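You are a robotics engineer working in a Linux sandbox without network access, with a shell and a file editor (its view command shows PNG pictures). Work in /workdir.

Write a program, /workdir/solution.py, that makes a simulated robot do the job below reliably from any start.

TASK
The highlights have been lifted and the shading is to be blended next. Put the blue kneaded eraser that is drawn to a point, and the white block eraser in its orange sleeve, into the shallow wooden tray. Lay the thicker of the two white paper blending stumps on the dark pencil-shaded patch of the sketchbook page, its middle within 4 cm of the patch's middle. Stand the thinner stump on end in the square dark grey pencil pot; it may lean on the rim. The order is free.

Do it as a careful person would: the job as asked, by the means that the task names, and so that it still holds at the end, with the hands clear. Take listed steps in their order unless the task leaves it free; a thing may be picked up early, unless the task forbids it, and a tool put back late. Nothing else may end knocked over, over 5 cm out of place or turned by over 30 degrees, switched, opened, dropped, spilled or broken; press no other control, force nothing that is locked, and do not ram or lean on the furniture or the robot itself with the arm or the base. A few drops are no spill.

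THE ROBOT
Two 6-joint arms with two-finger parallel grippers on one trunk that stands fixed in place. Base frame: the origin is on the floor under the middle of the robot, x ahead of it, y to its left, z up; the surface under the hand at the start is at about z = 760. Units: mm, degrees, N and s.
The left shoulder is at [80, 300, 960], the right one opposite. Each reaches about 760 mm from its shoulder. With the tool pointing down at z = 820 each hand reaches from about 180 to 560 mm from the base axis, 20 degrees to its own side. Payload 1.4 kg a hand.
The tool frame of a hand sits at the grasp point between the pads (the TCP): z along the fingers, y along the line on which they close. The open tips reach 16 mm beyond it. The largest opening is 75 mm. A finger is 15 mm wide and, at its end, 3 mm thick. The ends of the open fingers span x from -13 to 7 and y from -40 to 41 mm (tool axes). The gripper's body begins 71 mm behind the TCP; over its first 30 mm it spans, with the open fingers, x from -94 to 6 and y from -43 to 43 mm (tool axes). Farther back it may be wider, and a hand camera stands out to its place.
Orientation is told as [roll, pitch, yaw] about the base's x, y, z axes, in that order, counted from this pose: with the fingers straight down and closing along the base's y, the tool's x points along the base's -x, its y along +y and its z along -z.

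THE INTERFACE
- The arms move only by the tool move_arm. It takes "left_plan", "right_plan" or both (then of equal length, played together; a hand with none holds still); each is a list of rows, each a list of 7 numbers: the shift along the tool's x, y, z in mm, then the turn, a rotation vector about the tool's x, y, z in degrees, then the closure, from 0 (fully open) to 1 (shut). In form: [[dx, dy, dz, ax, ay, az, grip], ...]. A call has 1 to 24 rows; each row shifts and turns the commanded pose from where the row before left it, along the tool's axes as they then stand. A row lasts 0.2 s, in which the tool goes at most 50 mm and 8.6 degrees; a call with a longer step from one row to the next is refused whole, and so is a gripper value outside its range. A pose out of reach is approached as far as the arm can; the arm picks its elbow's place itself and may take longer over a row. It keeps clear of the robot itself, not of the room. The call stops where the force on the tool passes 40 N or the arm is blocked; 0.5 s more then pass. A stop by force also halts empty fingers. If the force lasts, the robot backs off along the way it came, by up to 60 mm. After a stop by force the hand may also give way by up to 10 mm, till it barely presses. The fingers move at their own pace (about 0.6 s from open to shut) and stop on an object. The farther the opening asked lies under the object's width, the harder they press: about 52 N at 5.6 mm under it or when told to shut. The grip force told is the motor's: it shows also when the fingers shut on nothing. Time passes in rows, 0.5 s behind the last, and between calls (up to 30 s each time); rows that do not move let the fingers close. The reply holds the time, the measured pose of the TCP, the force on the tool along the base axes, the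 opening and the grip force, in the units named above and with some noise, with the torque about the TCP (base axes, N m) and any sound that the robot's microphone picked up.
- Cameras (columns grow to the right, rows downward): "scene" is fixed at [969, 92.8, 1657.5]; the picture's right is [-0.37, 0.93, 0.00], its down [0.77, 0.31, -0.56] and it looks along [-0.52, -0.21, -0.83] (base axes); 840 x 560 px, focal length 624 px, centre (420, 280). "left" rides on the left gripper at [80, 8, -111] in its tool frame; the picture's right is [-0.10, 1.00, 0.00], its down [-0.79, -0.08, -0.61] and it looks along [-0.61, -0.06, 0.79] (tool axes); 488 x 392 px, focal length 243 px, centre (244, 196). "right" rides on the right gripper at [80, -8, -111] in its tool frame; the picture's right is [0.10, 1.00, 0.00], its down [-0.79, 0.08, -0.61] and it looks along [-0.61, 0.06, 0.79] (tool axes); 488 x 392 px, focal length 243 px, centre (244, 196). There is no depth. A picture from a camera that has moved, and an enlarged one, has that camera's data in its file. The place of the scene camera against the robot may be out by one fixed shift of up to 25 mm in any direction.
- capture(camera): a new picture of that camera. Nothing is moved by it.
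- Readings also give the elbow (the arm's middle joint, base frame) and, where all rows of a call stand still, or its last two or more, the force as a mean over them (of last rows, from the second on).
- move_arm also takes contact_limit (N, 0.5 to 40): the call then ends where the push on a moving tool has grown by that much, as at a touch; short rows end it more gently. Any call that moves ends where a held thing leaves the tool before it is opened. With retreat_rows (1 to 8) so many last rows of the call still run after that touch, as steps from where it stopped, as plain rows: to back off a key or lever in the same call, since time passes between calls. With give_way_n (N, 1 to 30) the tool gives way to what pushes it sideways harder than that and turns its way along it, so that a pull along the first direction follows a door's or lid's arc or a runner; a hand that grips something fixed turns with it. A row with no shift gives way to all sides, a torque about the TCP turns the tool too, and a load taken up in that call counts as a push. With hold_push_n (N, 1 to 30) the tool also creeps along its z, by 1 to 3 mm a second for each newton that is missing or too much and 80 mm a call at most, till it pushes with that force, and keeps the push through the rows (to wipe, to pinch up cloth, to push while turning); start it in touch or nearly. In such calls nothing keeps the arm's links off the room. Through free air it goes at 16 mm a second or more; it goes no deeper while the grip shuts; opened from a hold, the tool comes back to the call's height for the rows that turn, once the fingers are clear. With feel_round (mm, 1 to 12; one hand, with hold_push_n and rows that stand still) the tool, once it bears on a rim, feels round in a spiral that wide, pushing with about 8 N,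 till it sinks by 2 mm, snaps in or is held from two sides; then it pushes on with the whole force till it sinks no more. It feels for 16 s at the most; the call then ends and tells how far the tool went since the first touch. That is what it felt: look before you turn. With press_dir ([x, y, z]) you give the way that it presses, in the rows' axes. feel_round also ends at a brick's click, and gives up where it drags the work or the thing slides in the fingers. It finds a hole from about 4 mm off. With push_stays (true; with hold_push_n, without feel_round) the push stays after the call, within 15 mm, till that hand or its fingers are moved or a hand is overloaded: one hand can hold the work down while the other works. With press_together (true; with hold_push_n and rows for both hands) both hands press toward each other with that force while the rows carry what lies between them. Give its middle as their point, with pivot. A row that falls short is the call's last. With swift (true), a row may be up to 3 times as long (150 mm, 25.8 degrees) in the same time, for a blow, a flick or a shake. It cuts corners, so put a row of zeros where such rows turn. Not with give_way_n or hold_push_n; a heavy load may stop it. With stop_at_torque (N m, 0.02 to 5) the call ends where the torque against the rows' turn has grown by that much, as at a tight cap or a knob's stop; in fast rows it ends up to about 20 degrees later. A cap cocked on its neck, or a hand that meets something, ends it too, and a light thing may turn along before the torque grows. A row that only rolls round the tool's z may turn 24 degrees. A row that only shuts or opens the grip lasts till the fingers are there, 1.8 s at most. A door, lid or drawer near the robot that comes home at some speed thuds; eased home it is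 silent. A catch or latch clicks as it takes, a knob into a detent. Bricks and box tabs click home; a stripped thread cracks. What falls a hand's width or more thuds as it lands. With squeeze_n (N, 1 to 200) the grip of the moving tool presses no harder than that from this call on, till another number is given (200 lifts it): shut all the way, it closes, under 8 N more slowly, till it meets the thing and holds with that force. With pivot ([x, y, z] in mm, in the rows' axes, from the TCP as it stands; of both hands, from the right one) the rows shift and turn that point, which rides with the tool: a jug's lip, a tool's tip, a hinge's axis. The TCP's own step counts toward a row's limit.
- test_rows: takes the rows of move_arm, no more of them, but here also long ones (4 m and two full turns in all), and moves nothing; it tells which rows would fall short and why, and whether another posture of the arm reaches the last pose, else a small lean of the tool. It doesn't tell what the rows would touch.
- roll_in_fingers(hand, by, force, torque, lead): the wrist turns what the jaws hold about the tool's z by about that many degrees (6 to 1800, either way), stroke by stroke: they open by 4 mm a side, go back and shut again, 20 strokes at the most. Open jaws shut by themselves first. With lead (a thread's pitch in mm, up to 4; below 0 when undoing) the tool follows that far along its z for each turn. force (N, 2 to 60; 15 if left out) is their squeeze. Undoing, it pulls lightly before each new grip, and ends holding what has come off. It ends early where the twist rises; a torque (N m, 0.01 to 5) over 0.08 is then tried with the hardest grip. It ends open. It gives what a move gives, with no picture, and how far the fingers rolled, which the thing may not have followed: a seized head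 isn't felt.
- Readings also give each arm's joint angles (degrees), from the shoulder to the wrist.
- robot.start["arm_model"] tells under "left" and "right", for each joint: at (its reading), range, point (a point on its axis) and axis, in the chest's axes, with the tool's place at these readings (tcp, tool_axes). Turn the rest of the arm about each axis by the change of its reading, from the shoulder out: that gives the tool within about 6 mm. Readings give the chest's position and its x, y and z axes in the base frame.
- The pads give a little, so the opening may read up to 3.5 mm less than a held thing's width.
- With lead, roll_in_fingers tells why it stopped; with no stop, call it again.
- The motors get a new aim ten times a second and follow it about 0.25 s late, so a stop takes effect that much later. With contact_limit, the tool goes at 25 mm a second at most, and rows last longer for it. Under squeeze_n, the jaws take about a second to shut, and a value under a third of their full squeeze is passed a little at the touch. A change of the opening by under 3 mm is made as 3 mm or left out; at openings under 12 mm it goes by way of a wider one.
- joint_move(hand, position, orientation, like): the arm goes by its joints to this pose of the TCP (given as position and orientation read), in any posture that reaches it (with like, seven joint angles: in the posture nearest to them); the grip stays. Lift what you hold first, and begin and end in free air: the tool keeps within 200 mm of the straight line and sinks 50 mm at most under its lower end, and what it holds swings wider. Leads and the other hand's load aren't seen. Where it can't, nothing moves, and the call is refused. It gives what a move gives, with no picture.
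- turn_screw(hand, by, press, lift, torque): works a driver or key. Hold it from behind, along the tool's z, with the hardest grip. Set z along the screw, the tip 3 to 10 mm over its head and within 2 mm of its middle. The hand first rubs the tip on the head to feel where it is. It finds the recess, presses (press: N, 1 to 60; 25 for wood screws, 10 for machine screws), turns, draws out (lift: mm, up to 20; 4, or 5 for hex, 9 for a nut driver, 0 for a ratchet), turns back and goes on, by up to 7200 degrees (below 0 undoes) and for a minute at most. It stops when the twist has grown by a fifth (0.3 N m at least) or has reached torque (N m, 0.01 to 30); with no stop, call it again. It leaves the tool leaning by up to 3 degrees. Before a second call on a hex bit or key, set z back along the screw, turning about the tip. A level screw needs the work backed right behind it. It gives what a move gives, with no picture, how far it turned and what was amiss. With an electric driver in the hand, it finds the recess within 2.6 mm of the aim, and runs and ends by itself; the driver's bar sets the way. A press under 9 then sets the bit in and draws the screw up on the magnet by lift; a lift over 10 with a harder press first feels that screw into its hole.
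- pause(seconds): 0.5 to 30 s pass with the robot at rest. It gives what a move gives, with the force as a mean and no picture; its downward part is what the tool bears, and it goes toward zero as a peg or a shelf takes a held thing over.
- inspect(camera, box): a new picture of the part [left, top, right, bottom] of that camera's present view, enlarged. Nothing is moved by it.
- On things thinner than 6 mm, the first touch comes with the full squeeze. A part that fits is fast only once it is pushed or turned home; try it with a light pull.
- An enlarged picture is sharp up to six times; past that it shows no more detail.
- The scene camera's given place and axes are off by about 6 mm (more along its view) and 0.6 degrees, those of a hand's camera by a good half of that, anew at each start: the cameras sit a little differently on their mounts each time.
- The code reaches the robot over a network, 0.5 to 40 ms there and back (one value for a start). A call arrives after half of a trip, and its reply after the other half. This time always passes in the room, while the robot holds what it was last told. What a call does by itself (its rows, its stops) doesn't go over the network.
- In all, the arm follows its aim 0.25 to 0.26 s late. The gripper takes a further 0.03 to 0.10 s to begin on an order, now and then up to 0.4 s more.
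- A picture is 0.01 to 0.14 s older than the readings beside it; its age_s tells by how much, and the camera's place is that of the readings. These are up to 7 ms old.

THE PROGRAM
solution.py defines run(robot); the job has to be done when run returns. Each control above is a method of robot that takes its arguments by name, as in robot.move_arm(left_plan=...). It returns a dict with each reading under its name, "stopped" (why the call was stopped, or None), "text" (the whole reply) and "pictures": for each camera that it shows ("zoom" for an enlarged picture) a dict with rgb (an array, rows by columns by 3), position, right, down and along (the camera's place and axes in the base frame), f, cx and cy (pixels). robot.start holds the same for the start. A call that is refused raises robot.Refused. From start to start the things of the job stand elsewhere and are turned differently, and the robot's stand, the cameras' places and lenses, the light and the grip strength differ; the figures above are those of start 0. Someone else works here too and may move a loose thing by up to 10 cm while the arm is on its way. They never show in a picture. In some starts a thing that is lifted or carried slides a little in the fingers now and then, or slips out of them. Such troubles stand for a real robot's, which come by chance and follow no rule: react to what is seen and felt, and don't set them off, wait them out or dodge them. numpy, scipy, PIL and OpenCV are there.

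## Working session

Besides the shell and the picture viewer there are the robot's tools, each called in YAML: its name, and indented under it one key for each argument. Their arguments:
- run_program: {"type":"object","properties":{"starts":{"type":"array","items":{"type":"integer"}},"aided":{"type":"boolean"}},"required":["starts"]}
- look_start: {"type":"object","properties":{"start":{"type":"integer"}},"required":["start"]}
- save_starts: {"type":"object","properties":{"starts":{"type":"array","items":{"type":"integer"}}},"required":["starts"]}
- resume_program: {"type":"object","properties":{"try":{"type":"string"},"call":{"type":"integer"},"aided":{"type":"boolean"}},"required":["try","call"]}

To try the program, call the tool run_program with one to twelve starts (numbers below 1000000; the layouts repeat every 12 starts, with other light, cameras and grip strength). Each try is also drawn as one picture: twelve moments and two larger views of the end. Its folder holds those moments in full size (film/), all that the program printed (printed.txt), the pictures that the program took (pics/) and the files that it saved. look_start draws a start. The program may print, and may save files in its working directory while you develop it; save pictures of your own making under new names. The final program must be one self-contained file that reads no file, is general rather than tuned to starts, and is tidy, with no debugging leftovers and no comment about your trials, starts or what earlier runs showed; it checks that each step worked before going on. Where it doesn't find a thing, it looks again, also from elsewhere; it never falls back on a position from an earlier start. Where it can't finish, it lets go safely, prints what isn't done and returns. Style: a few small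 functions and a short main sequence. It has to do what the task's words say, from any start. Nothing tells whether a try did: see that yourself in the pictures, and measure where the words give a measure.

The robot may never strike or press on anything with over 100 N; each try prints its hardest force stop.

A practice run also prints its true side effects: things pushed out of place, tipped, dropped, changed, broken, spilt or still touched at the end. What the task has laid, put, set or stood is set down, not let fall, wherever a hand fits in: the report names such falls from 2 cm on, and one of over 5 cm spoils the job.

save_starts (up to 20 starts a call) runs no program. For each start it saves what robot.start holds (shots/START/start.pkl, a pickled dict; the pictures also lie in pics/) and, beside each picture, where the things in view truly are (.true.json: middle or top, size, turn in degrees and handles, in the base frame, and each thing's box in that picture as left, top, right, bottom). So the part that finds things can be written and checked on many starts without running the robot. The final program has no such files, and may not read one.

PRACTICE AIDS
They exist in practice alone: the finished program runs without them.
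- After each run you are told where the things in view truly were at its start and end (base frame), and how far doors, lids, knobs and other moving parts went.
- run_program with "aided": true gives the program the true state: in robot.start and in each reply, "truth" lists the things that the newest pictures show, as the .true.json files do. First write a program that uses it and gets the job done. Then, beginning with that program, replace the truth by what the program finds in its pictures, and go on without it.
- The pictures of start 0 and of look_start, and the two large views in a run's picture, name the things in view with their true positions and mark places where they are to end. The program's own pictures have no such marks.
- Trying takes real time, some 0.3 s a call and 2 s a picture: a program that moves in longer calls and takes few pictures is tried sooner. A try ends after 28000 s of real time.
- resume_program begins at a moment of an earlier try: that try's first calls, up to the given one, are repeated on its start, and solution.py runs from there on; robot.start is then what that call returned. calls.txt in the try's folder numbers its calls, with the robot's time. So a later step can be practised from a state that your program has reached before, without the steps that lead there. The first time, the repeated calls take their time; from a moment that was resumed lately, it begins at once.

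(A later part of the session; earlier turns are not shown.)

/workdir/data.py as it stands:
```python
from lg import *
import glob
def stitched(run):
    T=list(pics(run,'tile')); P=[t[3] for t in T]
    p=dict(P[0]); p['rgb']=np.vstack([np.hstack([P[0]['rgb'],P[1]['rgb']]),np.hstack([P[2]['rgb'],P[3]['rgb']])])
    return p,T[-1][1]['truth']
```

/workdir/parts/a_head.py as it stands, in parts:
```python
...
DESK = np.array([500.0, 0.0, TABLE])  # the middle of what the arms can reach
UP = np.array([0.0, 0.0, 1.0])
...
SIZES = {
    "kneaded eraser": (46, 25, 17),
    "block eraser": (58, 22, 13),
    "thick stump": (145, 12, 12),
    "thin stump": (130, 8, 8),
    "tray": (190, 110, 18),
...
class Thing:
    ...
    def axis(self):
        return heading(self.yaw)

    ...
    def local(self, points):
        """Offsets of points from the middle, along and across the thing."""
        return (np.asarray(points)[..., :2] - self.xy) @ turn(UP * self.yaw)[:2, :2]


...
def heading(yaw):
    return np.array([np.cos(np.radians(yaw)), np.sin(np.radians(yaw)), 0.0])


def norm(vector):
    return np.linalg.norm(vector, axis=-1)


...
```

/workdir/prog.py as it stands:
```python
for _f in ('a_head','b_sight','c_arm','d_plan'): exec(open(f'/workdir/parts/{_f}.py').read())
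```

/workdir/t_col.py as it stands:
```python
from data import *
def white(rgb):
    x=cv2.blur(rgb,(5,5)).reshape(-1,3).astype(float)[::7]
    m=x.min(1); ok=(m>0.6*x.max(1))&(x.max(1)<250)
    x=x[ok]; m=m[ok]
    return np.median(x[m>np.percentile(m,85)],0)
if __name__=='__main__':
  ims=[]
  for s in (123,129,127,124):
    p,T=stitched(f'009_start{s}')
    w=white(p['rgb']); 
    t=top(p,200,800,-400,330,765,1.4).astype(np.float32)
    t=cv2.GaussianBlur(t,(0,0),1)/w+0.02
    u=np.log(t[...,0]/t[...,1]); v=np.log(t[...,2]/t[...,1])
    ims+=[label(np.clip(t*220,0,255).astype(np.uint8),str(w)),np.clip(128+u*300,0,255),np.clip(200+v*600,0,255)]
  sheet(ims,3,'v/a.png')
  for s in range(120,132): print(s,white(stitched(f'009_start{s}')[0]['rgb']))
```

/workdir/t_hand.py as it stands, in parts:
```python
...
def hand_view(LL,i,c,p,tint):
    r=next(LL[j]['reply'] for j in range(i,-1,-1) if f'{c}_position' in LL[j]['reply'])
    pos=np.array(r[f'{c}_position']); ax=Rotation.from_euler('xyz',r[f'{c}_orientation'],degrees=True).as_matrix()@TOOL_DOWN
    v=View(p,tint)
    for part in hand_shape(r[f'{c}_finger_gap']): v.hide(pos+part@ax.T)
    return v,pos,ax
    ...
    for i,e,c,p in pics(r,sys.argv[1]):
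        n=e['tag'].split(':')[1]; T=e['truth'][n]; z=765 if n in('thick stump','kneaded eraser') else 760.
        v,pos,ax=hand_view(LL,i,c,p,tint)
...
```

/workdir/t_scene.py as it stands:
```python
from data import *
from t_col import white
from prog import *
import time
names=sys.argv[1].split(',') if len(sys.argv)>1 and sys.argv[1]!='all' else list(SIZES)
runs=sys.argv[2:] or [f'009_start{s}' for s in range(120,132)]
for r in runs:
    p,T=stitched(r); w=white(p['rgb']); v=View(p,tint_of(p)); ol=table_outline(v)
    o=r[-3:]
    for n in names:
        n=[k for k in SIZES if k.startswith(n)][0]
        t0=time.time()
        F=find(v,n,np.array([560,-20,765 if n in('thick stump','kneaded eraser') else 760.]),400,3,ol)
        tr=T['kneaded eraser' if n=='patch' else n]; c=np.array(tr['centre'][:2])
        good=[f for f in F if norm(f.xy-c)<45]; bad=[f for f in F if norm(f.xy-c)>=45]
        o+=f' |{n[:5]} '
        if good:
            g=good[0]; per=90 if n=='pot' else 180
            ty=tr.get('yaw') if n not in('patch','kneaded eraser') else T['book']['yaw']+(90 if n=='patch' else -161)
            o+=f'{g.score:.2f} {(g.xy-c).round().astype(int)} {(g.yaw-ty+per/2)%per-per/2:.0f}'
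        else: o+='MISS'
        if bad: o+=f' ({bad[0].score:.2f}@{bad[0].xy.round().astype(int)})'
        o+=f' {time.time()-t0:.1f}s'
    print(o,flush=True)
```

```bash
cd /workdir && cat > parts/b_sight.py <<'E'
# ---------------------------------------------------------------- reading pictures

Colour = namedtuple("Colour", "light red blue")  # logarithms of blue, of red / green and of blue / red


class View:
    """A picture whose colours can be read at points of the room."""

    def __init__(self, picture, tint):
        self.origin = np.array(picture["position"], "f4")
        right, down, along = (np.array(picture[key]) for key in ("right", "down", "along"))
        self.lens = np.column_stack([picture["f"] * right + picture["cx"] * along,
                                     picture["f"] * down + picture["cy"] * along, along]).astype("f4")
        rgb = cv2.GaussianBlur(picture["rgb"].astype("f4"), (0, 0), 1) / tint
        red, green, blue = cv2.split(np.log(rgb / np.percentile(rgb[..., 1], 90) + 0.025))
        self.layers = np.array([blue, red - green, blue - red], "f4")
        self.layers[:, [0, -1], :] = self.layers[:, :, [0, -1]] = np.nan

    def pixels(self, points):
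        rays = (points.astype("f4") - self.origin) @ self.lens
        return (rays[..., :2] / np.maximum(rays[..., 2:], 1)).astype("i4")

    def hide(self, corners):
        """Blank out a convex body and what lies behind it."""
        mask = cv2.fillConvexPoly(np.zeros(self.layers.shape[1:], "u1"), cv2.convexHull(self.pixels(corners)), 1)
        self.layers[:, cv2.dilate(mask, np.ones((7, 7))) > 0] = np.nan

    def colours(self, points):
        _, rows, columns = self.layers.shape
        column, row = np.moveaxis(self.pixels(points), -1, 0)
        index = row.clip(0, rows - 1) * columns + column.clip(0, columns - 1)
        return Colour(*self.layers.reshape(3, -1).take(index, 1))

    def prober(self, middles, axis, rounded):
        """A reader of colours at offsets (along, across, up) from each of the middles.

        For a rounded thing, across is taken square to the line of sight.
        """
        side = np.cross(self.origin - middles if rounded else UP, axis).reshape(-1, 1, 3)
        side, middles = (side / norm(side)[..., None]).astype("f4"), middles[:, None].astype("f4")

        def probe(*offsets):
            along, across, up = (np.float32(o).reshape(-1, 1) for o in np.broadcast_arrays(*offsets))
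            return self.colours(middles + np.float32(along * axis + up * UP) + across * side)

        return probe


def tint_of(picture):
    """The colour that white paper has in this light."""
    rgb = cv2.blur(picture["rgb"], (5, 5)).reshape(-1, 3).astype("f4")
    rgb = rgb[(rgb.min(1) > 0.6 * rgb.max(1)) & (rgb.max(1) < 250)]
    white = np.median(rgb[rgb.min(1) >= np.percentile(rgb.min(1), 85)], 0)
    return white / white[1]


def ramp(value, none, full):
    """Evidence that grows from 0 to 1 as the value goes from `none` to `full`."""
    return np.clip((value - none) / (full - none), 0, 1)


def within(value, low, high, soft):
    return ramp(np.minimum(value - low, high - value), -soft, soft)


def share(evidence, parts=1):
    """The mean of evidence, multiplied over its parts. What is out of sight counts for a little over half."""
    evidence = np.where(np.isnan(evidence), 0.65, evidence)
    return evidence.reshape(len(evidence), parts, -1).mean(-1).prod(-1)


def grey(colour):
    return within(colour.red, -0.15, 0.22, 0.05) * within(colour.blue, -0.55, 0.25, 0.1)


def pale(colour):
    return grey(colour) * ramp(colour.light, -1.8, -1.4) * ramp(colour.red + colour.blue, 0.14, 0.06)


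def dark(colour):
    return within(colour.red, -0.2, 0.3, 0.05) * within(colour.blue, -0.85, 0.3, 0.1) * ramp(colour.light, -0.4, -0.8)


def teal(colour):
    return within(colour.red, -0.42, -0.14, 0.04) * within(colour.blue, 0.07, 0.55, 0.04)


def wood(colour):
    return within(colour.red, 0.1, 0.48, 0.04) * within(colour.blue, -1.15, -0.24, 0.08)


def cloth(colour):
    return ramp(colour.blue, -0.9, -1.1)


# ---------------------------------------------------------------- how the things look

def oval(length, width, count=20):
    angles = np.linspace(0, 2 * np.pi, count, endpoint=False) - np.pi / 4
    return length / 2 * np.cos(angles), width / 2 * np.sin(angles)


def frame(length, width, count=24):
    along, across = oval(2, 2, count)
    reach = np.maximum(abs(along), abs(across))
    return length / 2 * along / reach, width / 2 * across / reach


def ridge(probe, along, width, up):
    """Evidence of a pale rod: shaded at its sides, and of another tint than what lies beside it."""
    core, evidence, shaded = probe(along, 0, up), 1, 0
    for side in (-1, 1):
        flank, rim, beside = (probe(along, side * (width / 2 + out), up) for out in (-2, 1, 3.5))
        tint = core.blue - beside.blue
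        tinted = ramp(tint * np.sign(np.nansum(np.sign(tint), -1, keepdims=True)), 0.01, 0.045)
        lighter = ramp(core.light - rim.light, 0.03, 0.15)
        evidence = evidence * grey(flank) * (0.7 * np.maximum(lighter, tinted) + 0.3 * np.minimum(lighter, tinted))
        shaded = np.maximum(shaded, ramp(core.light - rim.light, 0.08, 0.22))
    return evidence * shaded * pale(core)


def stump_likeness(probe, length, width, height):
    """A pale rod that ends in darker tips."""
    ends = np.repeat([-1, 1], 2)
    shaft = ridge(probe, np.linspace(-1, 1, 14) * (length / 2 - 1.6 * width), width, height / 2)
    beyond = ridge(probe, ends * (length / 2 + np.tile([4, 10], 2)), width, height / 2)
    tips, necks = (probe(ends * (length / 2 - np.tile(inward, 2)), 0, height / 2) for inward in ((4, 7), (24, 30)))
    return (share(shaft, 2) * (0.6 + 0.4 * share(1 - beyond))
            * (0.6 + 0.4 * share(grey(tips) * ramp(necks.light - tips.light, 0.05, 0.3))))


def kneaded_likeness(probe, length, width, height):
    """A teal drop whose point lies along its axis."""
    def drop(out):
        along, across = oval(length + out, width + out)
        return probe(along, across * (1 - 0.7 * along / (length + out)), height / 2)

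    inside = drop(-11)
    strength = share(within(inside.red, -0.38, -0.19, 0.03))
    return share(teal(inside), 4) * share(1 - teal(drop(10)), 4) * (0.6 + 0.4 * strength)


def block_likeness(probe, length, width, height):
    """A white end, a redder sleeve with light lettering, and a white strip at the other end."""
    end = probe(np.tile([12, 25], 4), np.repeat([-7.5, -3, 3, 7.5], 2), height)
    around = probe(np.tile([17, 34], 4), [-17, -8, -14, -3, 14, 3, 17, 8], height)
    along = np.linspace(-21, 4, 7)
    sleeve, letters = probe(np.tile(along, 2), np.repeat([-7.5, 7.5], 7), height), probe(along, 0, height)
    redder = ramp(sleeve.red - end.red.mean(-1, keepdims=True), 0.04, 0.12) * ramp(sleeve.red, 0.75, 0.65)
    lettering = ramp(letters.light.mean(-1) - sleeve.light.reshape(-1, 2, 7).mean(-1).max(-1), 0.03, 0.13)
    strip = grey(probe(-27.5, [-7, 0, 7], height))
    return (share(pale(end)) ** 2 * share(redder, 2) * (0.5 + 0.5 * share(lettering)) * (0.7 + 0.3 * share(strip))
            * (0.4 + 0.6 * share(ramp(end.light - around.light, 0.05, 0.4))))


def tray_likeness(probe, length, width, height):
    inside = wood(probe(*frame(length - 12, width - 12, 40), height))
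    floor = wood(probe(*frame(length / 2, width / 2, 12), 4))
    outside = wood(probe(*frame(length + 16, width + 16, 40), height))
    return share(inside) * share(floor) * share(1 - outside)


def pot_likeness(probe, length, width, height):
    """A dark grey box with a darker hollow, among things of other colours."""
    rim, hollow = probe(*frame(length - 3, width - 3), height), probe(*frame(length - 16, width - 16), height)
    base = probe(*frame(length - 10, width - 10), 4)
    outside = sum(share(1 - dark(probe(*frame(length + 14, width + 14), up))) for up in (0, height))
    return (share(dark(rim)) * share(dark(base)) * share(dark(hollow))
            * share(ramp(rim.light - hollow.light, 0.03, 0.15)) * np.minimum(1, np.sqrt(outside)))


def patch_likeness(probe, length, width, height):
    """A dark half oval on the light page, whose straight side, on its left, is the page's edge."""
    angles = np.radians(np.linspace(8, 172, 21))
    inside, outside = (probe((length / 2 + out) * np.cos(angles),
                             width / 2 - np.minimum((width + 10 + out) * np.sin(angles), width + out), height)
                       for out in (-7, 6))
    along = np.linspace(-0.4, 0.4, 9) * length
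    straight, edge = probe(along, width / 2 - 7, height), probe(along, width / 2 + 7, height)
    return (share(grey(inside) * pale(outside) * ramp(outside.light - inside.light, 0.1, 0.4), 3)
            * share(grey(straight)) * (0.4 + 0.6 * share(1 - grey(edge))))


def stump_middle(probe, length, width, height):
    core, ring = probe(0, 0, height / 2), probe(*oval(width + 3, width + 3, 8), height / 2)
    return pale(core) * ramp(core.light - ring.light, 0.08, 0.16)


# For each thing: its likeness, a quick test for its middle, the step of the search, and after what turn it looks the same.
LOOKS = {
    "kneaded eraser": (kneaded_likeness, lambda probe, *size: teal(probe(0, 0, 8)), 3, 360),
    "block eraser": (block_likeness, lambda probe, *size: pale(probe(*oval(36, 36), 13)), 3.5, 360),
    "thick stump": (stump_likeness, stump_middle, 3, 180),
    "thin stump": (stump_likeness, stump_middle, 2.5, 180),
    "tray": (tray_likeness, lambda probe, *size: wood(probe(*oval(80, 80), 4)), 10, 180),
    "pot": (pot_likeness, lambda probe, *size: dark(probe(0, 0, 50)), 6, 90),
    "patch": (patch_likeness, lambda probe, *size: grey(probe(*oval(50, 50), 5)), 9, 360),
}


def square(middle, reach, spacing):
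    offsets = np.arange(-int(reach / spacing), int(reach / spacing) + 1) * spacing
    return middle + np.stack(np.meshgrid(offsets, offsets, 0), -1).reshape(-1, 3)


def table_outline(view):
    """The outline round all that shows the table's cloth."""
    points = square(DESK, 800, 8)
    side = int(np.sqrt(len(points)))
    seen = cv2.blur(np.nan_to_num(cloth(view.colours(points))).reshape(side, side), (5, 5))
    return Delaunay(cv2.convexHull(points[seen.ravel() > 0.45, :2].astype("f4"))[:, 0])


def best_fits(view, name, middles, yaws):
    scores = np.array([LOOKS[name][0](view.prober(middles, heading(yaw), "stump" in name), *SIZES[name]) for yaw in yaws])
    return scores.max(0), yaws[scores.argmax(0)]


def find(view, name, middle, reach, count=1, outline=None, yaw=None):
    """The places near a point on a level surface that look most like the thing, the best first."""
    _, sieve, spacing, period = LOOKS[name]
    length, width, height = SIZES[name]
    turn_step = min(15, 208 * spacing / length)
    middles = square(middle, reach, spacing)
    if outline is not None:
        middles = middles[outline.find_simplex(middles[:, :2]) >= 0]
    middles = middles[(sieve(view.prober(middles, heading(0), False), *SIZES[name]) > 0.3).any(-1)]
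    if not len(middles):
        return []
    yaws = np.arange(0, period, turn_step) if yaw is None else yaw + np.arange(-4, 5) * min(turn_step, 5)
    scores, yaws = best_fits(view, name, middles, yaws)
    found = []
    for _ in range(count + 2):
        best = scores.argmax()
        near = square(middles[best], max(8, 1.5 * spacing), spacing / 4)
        fine, fine_yaws = best_fits(view, name, near, yaws[best] + np.linspace(-1, 1, 9) * turn_step)
        top = fine >= 0.97 * fine.max()
        found.append(Thing(name, near[top, :2].mean(0), fine_yaws[top].mean(), fine.max()))
        scores[(abs(found[-1].local(middles)) < [length / 2 + 20, width / 2 + 8]).all(-1)] = 0
    return sorted(found, key=lambda thing: -thing.score)[:count]


E
python t_scene.py all >o1 & (python t_hand.py 'hover|near45|near24|near40|near20' | sort -k2,2 -s > o2); wait; cat o1 | sed -E 's/ [0-9.]+s\b//g; s/@\[[^]]*\]//g; s/\[[^]]*\] -?[0-9]+ //g'; grep -E 'thi' o2
```

```text
120 |knead 0.89 (0.27) |block 1.00 (0.63) |thick 0.72 (0.39) |thin  1.00 (0.65) |tray 0.92 (0.30) |pot 0.95 (0.32) |patch 0.89 (0.41)
121 |knead 1.00 (0.30) |block 1.00 (0.52) |thick 0.85 (0.31) |thin  0.74 (0.70) |tray 0.98 (0.23) |pot 0.96 (0.47) |patch 0.90 (0.26)
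122 |knead 0.94 (0.28) |block 1.00 (0.63) |thick 0.78 (0.37) |thin  0.95 (0.71) |tray 0.99 (0.20) |pot 0.97 (0.18) |patch 1.00 (0.36)
123 |knead 1.00 (0.40) |block 0.99 (0.60) |thick 0.80 (0.45) |thin  1.00 (0.69) |tray 1.00 (0.24) |pot 0.88 (0.34) |patch 1.00 (0.34)
124 |knead 1.00 (0.45) |block 0.88 (0.53) |thick 0.87 (0.38) |thin  1.00 (0.89) |tray 0.94 (0.25) |pot 0.96 (0.26) |patch 0.96 (0.21)
125 |knead 1.00 (0.26) |block 1.00 (0.62) |thick 0.88 (0.33) |thin  1.00 (0.73) |tray 0.99 (0.17) |pot 1.00 (0.30) |patch 1.00 (0.30)
126 |knead 1.00 (0.45) |block 1.00 (0.60) |thick 0.87 (0.34) |thin  1.00 (0.56) |tray 1.00 (0.24) |pot 1.00 (0.24) |patch 1.00 (0.33)
127 |knead 0.91 (0.58) |block 1.00 (0.59) |thick 0.86 (0.33) |thin  1.00 (0.87) |tray 0.96 (0.22) |pot 0.97 (0.35) |patch 0.89 (0.22)
128 |knead 1.00 (0.02) |block 1.00 (0.52) |thick 0.79 (0.31) |thin  0.93 (0.96) |tray 1.00 (0.21) |pot 0.78 (0.34) |patch 1.00 (0.21)
129 |knead 1.00 (0.36) |block 1.00 (0.61) |thick 0.90 (0.31) |thin  1.00 (0.95) |tray 0.95 (0.22) |pot 0.65 (0.36) |patch 1.00 (0.18)
130 |knead 0.94 (0.00) |block 1.00 (0.57) |thick 0.86 (0.43) |thin  1.00 (0.95) |tray 0.93 (0.25) |pot 0.95 (0.29) |patch 0.89 (0.23)
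131 |knead 1.00 (0.37) |block 1.00 (0.58) |thick 0.87 (0.55) |thin  1.00 (0.78) |tray 0.96 (0.24) |pot 0.91 (0.20) |patch 0.89 (0.22)
5_start0 thick 0.74(-17,-0.6,-2) 0.61(-4,0.8,-2) 0.70(-5,0.4,-3)
5_start3 thick 0.59(2,-0.0,-1) 0.71(1,-0.1,-0) 0.74(4,-0.8,0)
5_start4 thick 0.93(-27,-8.7,2) 0.64(-3,-1.6,3) 0.44(-22,-21.0,11)
8_start1 thick 0.65(-18,-0.4,0) 0.65(-8,0.2,0) 0.67(-12,0.8,0)
8_start2 thick 0.67(-11,-3.0,-1) 0.63(-10,0.8,-1) 0.60(-5,1.5,-1)
8_start4 thick 0.92(-26,-7.5,2) 0.58(-47,-6.1,2) 0.50(-17,-21.9,10)
8_start5 thick 0.51(-11,-2.3,-1) 0.83(-8,-1.5,-1) 0.74(-5,-0.8,-1)
8_start7 thick 0.60(3,0.2,1) 0.54(1,-0.0,1) 0.52(4,1.0,1)
8_start9 thick 0.61(-4,4.4,-3) 0.70(-2,5.7,-3) 0.70(2,5.9,-2)
5_start0 thin  1.00(1,5.8,1) 1.00(6,2.3,2) 0.98(9,2.3,2) 0.99(2,7.7,0) 0.78(3,4.5,0) 0.82(5,2.9,0)
5_start3 thin  1.00(-2,-8.3,0) 0.86(-2,-3.4,1)[0.5] 0.82(1,-2.1,1)[0.5]
8_start1 thin  0.93(-4,0.7,1) 0.78(1,3.0,1) 0.82(2,2.9,1)
8_start2 thin  0.85(25,-21.3,3) 0.81(10,-16.3,-1) 0.72(49,-17.0,-1)
8_start4 thin  0.99(-13,4.0,-1) 0.86(-14,6.3,-1) 0.86(-13,7.2,-1)
8_start5 thin  0.97(2,-9.1,-0)[0.5] 0.82(2,-5.4,-1)[0.6] 0.82(3,-4.9,-1)[0.6]
8_start7 thin  0.98(3,0.6,3) 0.92(3,1.1,3) 1.00(4,-0.7,3) 0.93(4,1.7,3) 0.74(7,3.2,3) 0.78(4,1.1,3)
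8_start9 thin  0.99(-10,-2.2,1) 0.90(-12,1.2,1) 0.80(-14,2.5,1)
```

```bash
cd /workdir && ls && cat parts/a_head.py parts/b_sight.py
```

```text
data.py
ed.py
exp_pot.py
kin.py
lg.py
mk_exp.sh
o1
o2
off.pkl
parts
pics
prog.py
runs
shots
solution.py
start0
t_col.py
t_col2.py
t_col3.py
t_comp.py
t_fp.py
t_fric.py
t_hand.py
t_kin.py
t_mask.py
t_off.py
t_plan.py
t_prof.py
t_scene.py
t_stat.py
t_v.py
truth.py
v
vis.py
"""Tidy a drawing desk: both erasers into the tray, the thick blending stump onto
the shaded patch, the thin one upright into the pencil pot.

Things are found by fitting their known shapes to pictures: first in the scene
camera, then in the hand's camera as the hand comes near. Heights are found by
touch. Lengths are in mm and angles in degrees, in the base frame.
"""
from collections import namedtuple
from dataclasses import dataclass, replace
from itertools import product

import cv2
import numpy as np
from scipy.spatial import Delaunay
from scipy.spatial.transform import Rotation

TABLE = 760.0
DESK = np.array([500.0, 0.0, TABLE])  # the middle of what the arms can reach
UP = np.array([0.0, 0.0, 1.0])
TOOL_DOWN = np.diag([-1.0, 1.0, -1.0])

# Length, width and height of the things of the job.
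SIZES = {
    "kneaded eraser": (46, 25, 17),
    "block eraser": (58, 22, 13),
    "thick stump": (145, 12, 12),
    "thin stump": (130, 8, 8),
    "tray": (190, 110, 18),
    "pot": (78, 78, 98),
    "patch": (195, 70, 5),
}


class Setback(Exception):
    """A step did not work; the job goes on from a fresh look."""


@dataclass
class Thing:
    name: str
    xy: np.ndarray
    yaw: float
    score: float = 0.0

    @property
    def size(self):
        return SIZES[self.name]

    @property
    def axis(self):
        return heading(self.yaw)

    def at(self, z):
        return np.append(self.xy, z)

    def local(self, points):
        """Offsets of points from the middle, along and across the thing."""
        return (np.asarray(points)[..., :2] - self.xy) @ turn(UP * self.yaw)[:2, :2]


def turn(vector):
    return Rotation.from_rotvec(vector, degrees=True).as_matrix()


def turn_vector(matrix):
    return Rotation.from_matrix(matrix).as_rotvec(degrees=True)


def heading(yaw):
    return np.array([np.cos(np.radians(yaw)), np.sin(np.radians(yaw)), 0.0])


def norm(vector):
    return np.linalg.norm(vector, axis=-1)


def dot(a, b):
    return np.sum(a * b, axis=-1)


# ---------------------------------------------------------------- reading pictures

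Colour = namedtuple("Colour", "light red blue")  # logarithms of blue, of red / green and of blue / red


class View:
    """A picture whose colours can be read at points of the room."""

    def __init__(self, picture, tint):
        self.origin = np.array(picture["position"], "f4")
        right, down, along = (np.array(picture[key]) for key in ("right", "down", "along"))
        self.lens = np.column_stack([picture["f"] * right + picture["cx"] * along,
                                     picture["f"] * down + picture["cy"] * along, along]).astype("f4")
        rgb = cv2.GaussianBlur(picture["rgb"].astype("f4"), (0, 0), 1) / tint
        red, green, blue = cv2.split(np.log(rgb / np.percentile(rgb[..., 1], 90) + 0.025))
        self.layers = np.array([blue, red - green, blue - red], "f4")
        self.layers[:, [0, -1], :] = self.layers[:, :, [0, -1]] = np.nan

    def pixels(self, points):
        rays = (points.astype("f4") - self.origin) @ self.lens
        return (rays[..., :2] / np.maximum(rays[..., 2:], 1)).astype("i4")

    def hide(self, corners):
        """Blank out a convex body and what lies behind it."""
        mask = cv2.fillConvexPoly(np.zeros(self.layers.shape[1:], "u1"), cv2.convexHull(self.pixels(corners)), 1)
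        self.layers[:, cv2.dilate(mask, np.ones((7, 7))) > 0] = np.nan

    def colours(self, points):
        _, rows, columns = self.layers.shape
        column, row = np.moveaxis(self.pixels(points), -1, 0)
        index = row.clip(0, rows - 1) * columns + column.clip(0, columns - 1)
        return Colour(*self.layers.reshape(3, -1).take(index, 1))

    def prober(self, middles, axis, rounded):
        """A reader of colours at offsets (along, across, up) from each of the middles.

        For a rounded thing, across is taken square to the line of sight.
        """
        side = np.cross(self.origin - middles if rounded else UP, axis).reshape(-1, 1, 3)
        side, middles = (side / norm(side)[..., None]).astype("f4"), middles[:, None].astype("f4")

        def probe(*offsets):
            along, across, up = (np.float32(o).reshape(-1, 1) for o in np.broadcast_arrays(*offsets))
            return self.colours(middles + np.float32(along * axis + up * UP) + across * side)

        return probe


def tint_of(picture):
    """The colour that white paper has in this light."""
    rgb = cv2.blur(picture["rgb"], (5, 5)).reshape(-1, 3).astype("f4")
    rgb = rgb[(rgb.min(1) > 0.6 * rgb.max(1)) & (rgb.max(1) < 250)]
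    white = np.median(rgb[rgb.min(1) >= np.percentile(rgb.min(1), 85)], 0)
    return white / white[1]


def ramp(value, none, full):
    """Evidence that grows from 0 to 1 as the value goes from `none` to `full`."""
    return np.clip((value - none) / (full - none), 0, 1)


def within(value, low, high, soft):
    return ramp(np.minimum(value - low, high - value), -soft, soft)


def share(evidence, parts=1):
    """The mean of evidence, multiplied over its parts. What is out of sight counts for a little over half."""
    evidence = np.where(np.isnan(evidence), 0.65, evidence)
    return evidence.reshape(len(evidence), parts, -1).mean(-1).prod(-1)


def grey(colour):
    return within(colour.red, -0.15, 0.22, 0.05) * within(colour.blue, -0.55, 0.25, 0.1)


def pale(colour):
    return grey(colour) * ramp(colour.light, -1.8, -1.4) * ramp(colour.red + colour.blue, 0.14, 0.06)


def dark(colour):
    return within(colour.red, -0.2, 0.3, 0.05) * within(colour.blue, -0.85, 0.3, 0.1) * ramp(colour.light, -0.4, -0.8)


def teal(colour):
    return within(colour.red, -0.42, -0.14, 0.04) * within(colour.blue, 0.07, 0.55, 0.04)


def wood(colour):
    return within(colour.red, 0.1, 0.48, 0.04) * within(colour.blue, -1.15, -0.24, 0.08)


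def cloth(colour):
    return ramp(colour.blue, -0.9, -1.1)


# ---------------------------------------------------------------- how the things look

def oval(length, width, count=20):
    angles = np.linspace(0, 2 * np.pi, count, endpoint=False) - np.pi / 4
    return length / 2 * np.cos(angles), width / 2 * np.sin(angles)


def frame(length, width, count=24):
    along, across = oval(2, 2, count)
    reach = np.maximum(abs(along), abs(across))
    return length / 2 * along / reach, width / 2 * across / reach


def ridge(probe, along, width, up):
    """Evidence of a pale rod: shaded at its sides, and of another tint than what lies beside it."""
    core, evidence, shaded = probe(along, 0, up), 1, 0
    for side in (-1, 1):
        flank, rim, beside = (probe(along, side * (width / 2 + out), up) for out in (-2, 1, 3.5))
        tint = core.blue - beside.blue
        tinted = ramp(tint * np.sign(np.nansum(np.sign(tint), -1, keepdims=True)), 0.01, 0.045)
        lighter = ramp(core.light - rim.light, 0.03, 0.15)
        evidence = evidence * grey(flank) * (0.7 * np.maximum(lighter, tinted) + 0.3 * np.minimum(lighter, tinted))
        shaded = np.maximum(shaded, ramp(core.light - rim.light, 0.08, 0.22))
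    return evidence * shaded * pale(core)


def stump_likeness(probe, length, width, height):
    """A pale rod that ends in darker tips."""
    ends = np.repeat([-1, 1], 2)
    shaft = ridge(probe, np.linspace(-1, 1, 14) * (length / 2 - 1.6 * width), width, height / 2)
    beyond = ridge(probe, ends * (length / 2 + np.tile([4, 10], 2)), width, height / 2)
    tips, necks = (probe(ends * (length / 2 - np.tile(inward, 2)), 0, height / 2) for inward in ((4, 7), (24, 30)))
    return (share(shaft, 2) * (0.6 + 0.4 * share(1 - beyond))
            * (0.6 + 0.4 * share(grey(tips) * ramp(necks.light - tips.light, 0.05, 0.3))))


def kneaded_likeness(probe, length, width, height):
    """A teal drop whose point lies along its axis."""
    def drop(out):
        along, across = oval(length + out, width + out)
        return probe(along, across * (1 - 0.7 * along / (length + out)), height / 2)

    inside = drop(-11)
    strength = share(within(inside.red, -0.38, -0.19, 0.03))
    return share(teal(inside), 4) * share(1 - teal(drop(10)), 4) * (0.6 + 0.4 * strength)


def block_likeness(probe, length, width, height):
    """A white end, a redder sleeve with light lettering, and a white strip at the other end."""
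    end = probe(np.tile([12, 25], 4), np.repeat([-7.5, -3, 3, 7.5], 2), height)
    around = probe(np.tile([17, 34], 4), [-17, -8, -14, -3, 14, 3, 17, 8], height)
    along = np.linspace(-21, 4, 7)
    sleeve, letters = probe(np.tile(along, 2), np.repeat([-7.5, 7.5], 7), height), probe(along, 0, height)
    redder = ramp(sleeve.red - end.red.mean(-1, keepdims=True), 0.04, 0.12) * ramp(sleeve.red, 0.75, 0.65)
    lettering = ramp(letters.light.mean(-1) - sleeve.light.reshape(-1, 2, 7).mean(-1).max(-1), 0.03, 0.13)
    strip = grey(probe(-27.5, [-7, 0, 7], height))
    return (share(pale(end)) ** 2 * share(redder, 2) * (0.5 + 0.5 * share(lettering)) * (0.7 + 0.3 * share(strip))
            * (0.4 + 0.6 * share(ramp(end.light - around.light, 0.05, 0.4))))


def tray_likeness(probe, length, width, height):
    inside = wood(probe(*frame(length - 12, width - 12, 40), height))
    floor = wood(probe(*frame(length / 2, width / 2, 12), 4))
    outside = wood(probe(*frame(length + 16, width + 16, 40), height))
    return share(inside) * share(floor) * share(1 - outside)


def pot_likeness(probe, length, width, height):
    """A dark grey box with a darker hollow, among things of other colours."""
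    rim, hollow = probe(*frame(length - 3, width - 3), height), probe(*frame(length - 16, width - 16), height)
    base = probe(*frame(length - 10, width - 10), 4)
    outside = sum(share(1 - dark(probe(*frame(length + 14, width + 14), up))) for up in (0, height))
    return (share(dark(rim)) * share(dark(base)) * share(dark(hollow))
            * share(ramp(rim.light - hollow.light, 0.03, 0.15)) * np.minimum(1, np.sqrt(outside)))


def patch_likeness(probe, length, width, height):
    """A dark half oval on the light page, whose straight side, on its left, is the page's edge."""
    angles = np.radians(np.linspace(8, 172, 21))
    inside, outside = (probe((length / 2 + out) * np.cos(angles),
                             width / 2 - np.minimum((width + 10 + out) * np.sin(angles), width + out), height)
                       for out in (-7, 6))
    along = np.linspace(-0.4, 0.4, 9) * length
    straight, edge = probe(along, width / 2 - 7, height), probe(along, width / 2 + 7, height)
    return (share(grey(inside) * pale(outside) * ramp(outside.light - inside.light, 0.1, 0.4), 3)
            * share(grey(straight)) * (0.4 + 0.6 * share(1 - grey(edge))))


def stump_middle(probe, length, width, height):
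    core, ring = probe(0, 0, height / 2), probe(*oval(width + 3, width + 3, 8), height / 2)
    return pale(core) * ramp(core.light - ring.light, 0.08, 0.16)


# For each thing: its likeness, a quick test for its middle, the step of the search, and after what turn it looks the same.
LOOKS = {
    "kneaded eraser": (kneaded_likeness, lambda probe, *size: teal(probe(0, 0, 8)), 3, 360),
    "block eraser": (block_likeness, lambda probe, *size: pale(probe(*oval(36, 36), 13)), 3.5, 360),
    "thick stump": (stump_likeness, stump_middle, 3, 180),
    "thin stump": (stump_likeness, stump_middle, 2.5, 180),
    "tray": (tray_likeness, lambda probe, *size: wood(probe(*oval(80, 80), 4)), 10, 180),
    "pot": (pot_likeness, lambda probe, *size: dark(probe(0, 0, 50)), 6, 90),
    "patch": (patch_likeness, lambda probe, *size: grey(probe(*oval(50, 50), 5)), 9, 360),
}


def square(middle, reach, spacing):
    offsets = np.arange(-int(reach / spacing), int(reach / spacing) + 1) * spacing
    return middle + np.stack(np.meshgrid(offsets, offsets, 0), -1).reshape(-1, 3)


def table_outline(view):
    """The outline round all that shows the table's cloth."""
    points = square(DESK, 800, 8)
    side = int(np.sqrt(len(points)))
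    seen = cv2.blur(np.nan_to_num(cloth(view.colours(points))).reshape(side, side), (5, 5))
    return Delaunay(cv2.convexHull(points[seen.ravel() > 0.45, :2].astype("f4"))[:, 0])


def best_fits(view, name, middles, yaws):
    scores = np.array([LOOKS[name][0](view.prober(middles, heading(yaw), "stump" in name), *SIZES[name]) for yaw in yaws])
    return scores.max(0), yaws[scores.argmax(0)]


def find(view, name, middle, reach, count=1, outline=None, yaw=None):
    """The places near a point on a level surface that look most like the thing, the best first."""
    _, sieve, spacing, period = LOOKS[name]
    length, width, height = SIZES[name]
    turn_step = min(15, 208 * spacing / length)
    middles = square(middle, reach, spacing)
    if outline is not None:
        middles = middles[outline.find_simplex(middles[:, :2]) >= 0]
    middles = middles[(sieve(view.prober(middles, heading(0), False), *SIZES[name]) > 0.3).any(-1)]
    if not len(middles):
        return []
    yaws = np.arange(0, period, turn_step) if yaw is None else yaw + np.arange(-4, 5) * min(turn_step, 5)
    scores, yaws = best_fits(view, name, middles, yaws)
    found = []
    for _ in range(count + 2):
        best = scores.argmax()
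        near = square(middles[best], max(8, 1.5 * spacing), spacing / 4)
        fine, fine_yaws = best_fits(view, name, near, yaws[best] + np.linspace(-1, 1, 9) * turn_step)
        top = fine >= 0.97 * fine.max()
        found.append(Thing(name, near[top, :2].mean(0), fine_yaws[top].mean(), fine.max()))
        scores[(abs(found[-1].local(middles)) < [length / 2 + 20, width / 2 + 8]).all(-1)] = 0
    return sorted(found, key=lambda thing: -thing.score)[:count]
```

```bash
cd /workdir && cat parts/c_arm.py parts/d_plan.py
```

```text
# ---------------------------------------------------------------- the arm's geometry

ARM_FOOT = np.array([60.0, 300.0, 960.0])  # of the left arm; the right one mirrors it
SHOULDER, UPPER_ARM, FOREARM, WRIST = 20.0, 263.9, 252.3, 73.9
FOREARM_KINK = 13.8
TCP_FROM_WRIST = np.array([44.0, 0.0, 166.5])
JOINT_LOW = np.array([-110.0, -60.0, 28.0, -88.0, 2.0, -118.0])
JOINT_HIGH = np.array([110.0, 118.0, 165.0, 88.0, 178.0, 118.0])
TRUNK_FRONT, TRUNK_TOP = 145.0, 860.0
MIRROR = {"left": np.array([1, 1, 1]), "right": np.array([1, -1, 1])}
FINGERTIP = np.array([-2.0, 0.0, 16.0])


def joints_for(side, position, axes):
    """The six joint angles for tool poses (arrays of them, too); NaN out of reach."""
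    x, z = axes[..., 0] * MIRROR[side], axes[..., 2] * MIRROR[side]
    wrist = (position - axes @ TCP_FROM_WRIST) * MIRROR[side] - ARM_FOOT
    radius = norm(wrist[..., :2])
    out = wrist * [1, 1, 0] / radius[..., None]
    swing = np.arcsin(np.clip(dot(z, np.cross(UP, out)), -1, 1))
    pitch = np.arctan2(dot(z, out), z[..., 2]) % (2 * np.pi)
    hinge = np.sin(pitch)[..., None] * UP - np.cos(pitch)[..., None] * out
    roll = np.arctan2(dot(x, np.cross(z, hinge)), -dot(x, hinge))
    r, h = radius - SHOULDER - WRIST * np.sin(pitch), wrist[..., 2] - WRIST * np.cos(pitch)
    cosine = (r * r + h * h - UPPER_ARM**2 - FOREARM**2) / (2 * UPPER_ARM * FOREARM)
    bend = np.arccos(np.where(abs(cosine) <= 1, cosine, np.nan))
    lift = np.arctan2(r, h) - np.arctan2(FOREARM * np.sin(bend), UPPER_ARM + FOREARM * np.cos(bend))
    angles = [-np.arctan2(out[..., 1], out[..., 0]), lift, bend, pitch - lift - bend, swing, roll]
    return np.degrees(np.stack(angles, -1)) + [0, 0, FOREARM_KINK, -FOREARM_KINK, 90, 0]


def pose_for(side, joints):
    """The tool's position and axes at six joint angles."""
    out = heading(-joints[0])
    slopes = np.radians(np.cumsum(joints[1:4]) - [0, FOREARM_KINK, 0])
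    upper, fore, link = (np.sin(s) * out + np.cos(s) * UP for s in slopes)
    hinge = np.cross(link, np.cross(UP, out))
    z = turn(hinge * (joints[4] - 90)) @ link
    x = turn(-z * joints[5]) @ -hinge
    wrist = ARM_FOOT + SHOULDER * out + UPPER_ARM * upper + FOREARM * fore + WRIST * link
    x, z, wrist = x * MIRROR[side], z * MIRROR[side], wrist * MIRROR[side]
    axes = np.column_stack([x, np.cross(z, x), z])
    return wrist + axes @ TCP_FROM_WRIST, axes


def joint_room(side, position, axes):
    """Degrees left to the nearest joint limit; negative where there are none."""
    joints = joints_for(side, position, axes)
    return np.nan_to_num(np.minimum(joints - JOINT_LOW, JOINT_HIGH - joints).min(-1), nan=-99)


def hull(gap):
    """Points on the outside of the hand in tool axes: (fingers, everything behind them)."""
    fingers = [(x, s * (gap / 2 + 3 + 0.25 * (16 - z)), z)
               for z, back in ((16, -9), (0, -25), (-16, -42), (-33, -60))
               for x in np.linspace(back, 5, 3) for s in (-1, 1)]
    wide = max(45, gap / 2 + 25)
    body = list(product(np.linspace(-94, 6, 5), (-wide, 0, wide), (-52, -90)))
    wrist = list(product((-76, -44, -12), (-32, 32), (-125, -165, -200)))
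    camera = list(product((45, 70, 96), (-20, 20), (-110, -135)))
    return np.array(fingers), np.array(body + wrist + camera, float)


def distance_to(thing, points):
    """How far points lie from a thing; of the tray only the rim counts."""
    beyond = abs(thing.local(points)) - np.array(thing.size[:2]) / 2
    aside = norm(np.maximum(beyond, 0)) + np.minimum(beyond.max(-1), 0)
    aside = abs(aside) if thing.name == "tray" else aside
    above = points[..., 2] - TABLE - thing.size[2]
    return np.hypot(np.maximum(aside, 0), np.maximum(above, 0)) + np.minimum(np.maximum(aside, above), 0)


def strain(side, position, axes, gap, obstacles):
    """A cost for tool poses that grows near joint limits, obstacles and the trunk."""
    fingers, body = (position[..., None, :] + part @ np.swapaxes(axes, -1, -2) for part in hull(gap))
    off_trunk = np.maximum(body[..., 0] - TRUNK_FRONT, body[..., 2] - TRUNK_TOP)
    room = np.minimum(body[..., 2] - TABLE - 15, off_trunk - 10).min(-1)
    for thing in obstacles:
        room = np.minimum(room, distance_to(thing, body).min(-1))
        room = np.minimum(room, distance_to(thing, fingers).min(-1) + 6)
    slack = joint_room(side, position, axes)
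    cost = 3 * np.clip(1 - room / 30, 0, 1) ** 2 + 2 * np.clip(1 - slack / 20, 0, 1) ** 2
    return np.where((room > 4) & (slack > 3), cost, np.inf)


# ---------------------------------------------------------------- choosing how to grip and set down

GRIP_SHIFTS = {"kneaded eraser": (-4,), "block eraser": (0, -10, 10),
               "thick stump": (0, -20, 20, -35, 35, -45, 45), "thin stump": (0, -20, 20, -42, 42)}
SPARE_GAP = 24.0  # the fingers come down this much wider than the thing
LOOK_HEIGHT = 105.0
POT_FLOOR = TABLE + 3


@dataclass
class Grip:
    """A way to take a lying thing from above, closing across it."""
    side: str
    shift: float  # of the fingertips along the thing, from its middle
    flip: float   # 0: the camera is on the side that the thing's axis points to; 180: opposite
    lean: float   # along the thing, fingertips away from the camera
    roll: float   # about the thing

    def pose(self, thing, floor):
        """The tool's pose with the lower fingertip on the floor under the thing."""
        axes = (turn(UP * (thing.yaw + self.flip + 180)) @ turn([self.roll, 0, 0])
                @ turn([0, -self.lean, 0]) @ TOOL_DOWN)
        half_gap = (thing.size[1] + SPARE_GAP) / 2
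        tips = thing.at(floor + 7 * abs(axes[2, 0]) + half_gap * abs(axes[2, 1])) + self.shift * thing.axis
        return tips - axes @ FINGERTIP, axes

    def look_pose(self, thing, floor):
        """A pose above, from which the hand's camera sees the whole thing."""
        position, axes = replace(self, shift=self.shift / 3).pose(thing, floor)
        back = -axes[:, 2] if self.lean > 0 else UP
        return position + LOOK_HEIGHT * back, axes

    def held(self, thing, floor):
        """The thing's middle and axes, told in the tool's frame."""
        position, axes = self.pose(thing, floor)
        return (thing.at(floor + thing.size[2] / 2) - position) @ axes, axes.T @ turn(UP * thing.yaw)


def lying_places(thing, goal, spots):
    """Middles, axes and costs for a thing that lies on the goal, best along it."""
    places = [(goal.at(TABLE + 5 + thing.size[2] / 2) + along * goal.axis + across * heading(goal.yaw + 90),
               turn(UP * (goal.yaw + spin)),
               cost + (1.0 if goal.name == "patch" else 0.2) * np.sin(np.radians(spin)) ** 2)
              for (along, across, cost), spin in product(spots, range(0, 360, 15))]
    return tuple(map(np.array, zip(*places)))


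def standing_places(thing, pot):
    """Middles, axes and costs for a stump on either end in the pot, leaning a little towards a wall."""
    places = []
    for way, (tilt, cost) in product(range(0, 360, 45), ((9, 0.0), (16, 0.8))):
        lean = turn(heading(pot.yaw + way + 90) * tilt)
        foot = pot.at(POT_FLOOR + 4) + 5 * heading(pot.yaw + way)
        places += [(foot + lean @ UP * thing.size[0] / 2, lean @ turn(UP * spin) @ turn([0, end, 0]), cost)
                   for end, spin in product((90, -90), range(0, 360, 15))]
    return tuple(map(np.array, zip(*places)))


def best_place(side, held, places, rise, obstacles):
    """The cheapest tool pose that puts the held thing in one of the places: (cost, position, axes)."""
    middles, frames, costs = places
    axes = frames @ held[1].T
    positions = middles - axes @ held[0]
    over = 30 if rise > 100 else -99
    able = np.flatnonzero((joint_room(side, positions, axes) > 3) & (positions[:, 2] > middles[:, 2] + over))
    if not able.size:
        return np.inf, None, None
    positions, axes = positions[able], axes[able]
    costs = (costs[able] + strain(side, positions, axes, 30, obstacles)
             + 0.5 * strain(side, positions + rise * UP, axes, 30, obstacles))
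    best = np.argmin(costs)
    return costs[best], positions[best], axes[best]


def choose_grip(thing, floor, places, rise, obstacles):
    """The grip, of either hand, that best serves taking the thing and setting it down: (cost, grip)."""
    leans = (0, 10, -10, 20, 30, 40) + ((-18, -25) if thing.name == "thin stump" else ())
    grips = [Grip(*values) for values in
             product(MIRROR, GRIP_SHIFTS[thing.name], (0, 180), leans, (0, -6, 6, -12, 12))]
    gap = thing.size[1] + SPARE_GAP
    ranked = []
    for grip in grips:
        cost = (strain(grip.side, *grip.pose(thing, floor), gap, obstacles)
                + 0.5 * strain(grip.side, *grip.look_pose(thing, floor), gap, obstacles)
                + (grip.lean / 35) ** 2 + (grip.roll / 7) ** 2 + (grip.shift / 45) ** 2)
        if np.isfinite(cost):
            ranked.append((cost, grip))
    best_cost, best = np.inf, None
    for cost, grip in sorted(ranked, key=lambda entry: entry[0]):
        if cost >= best_cost:
            break
        cost += best_place(grip.side, grip.held(thing, floor), places, rise, obstacles)[0]
        if cost < best_cost:
            best_cost, best = cost, grip
    return best_cost, best
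```

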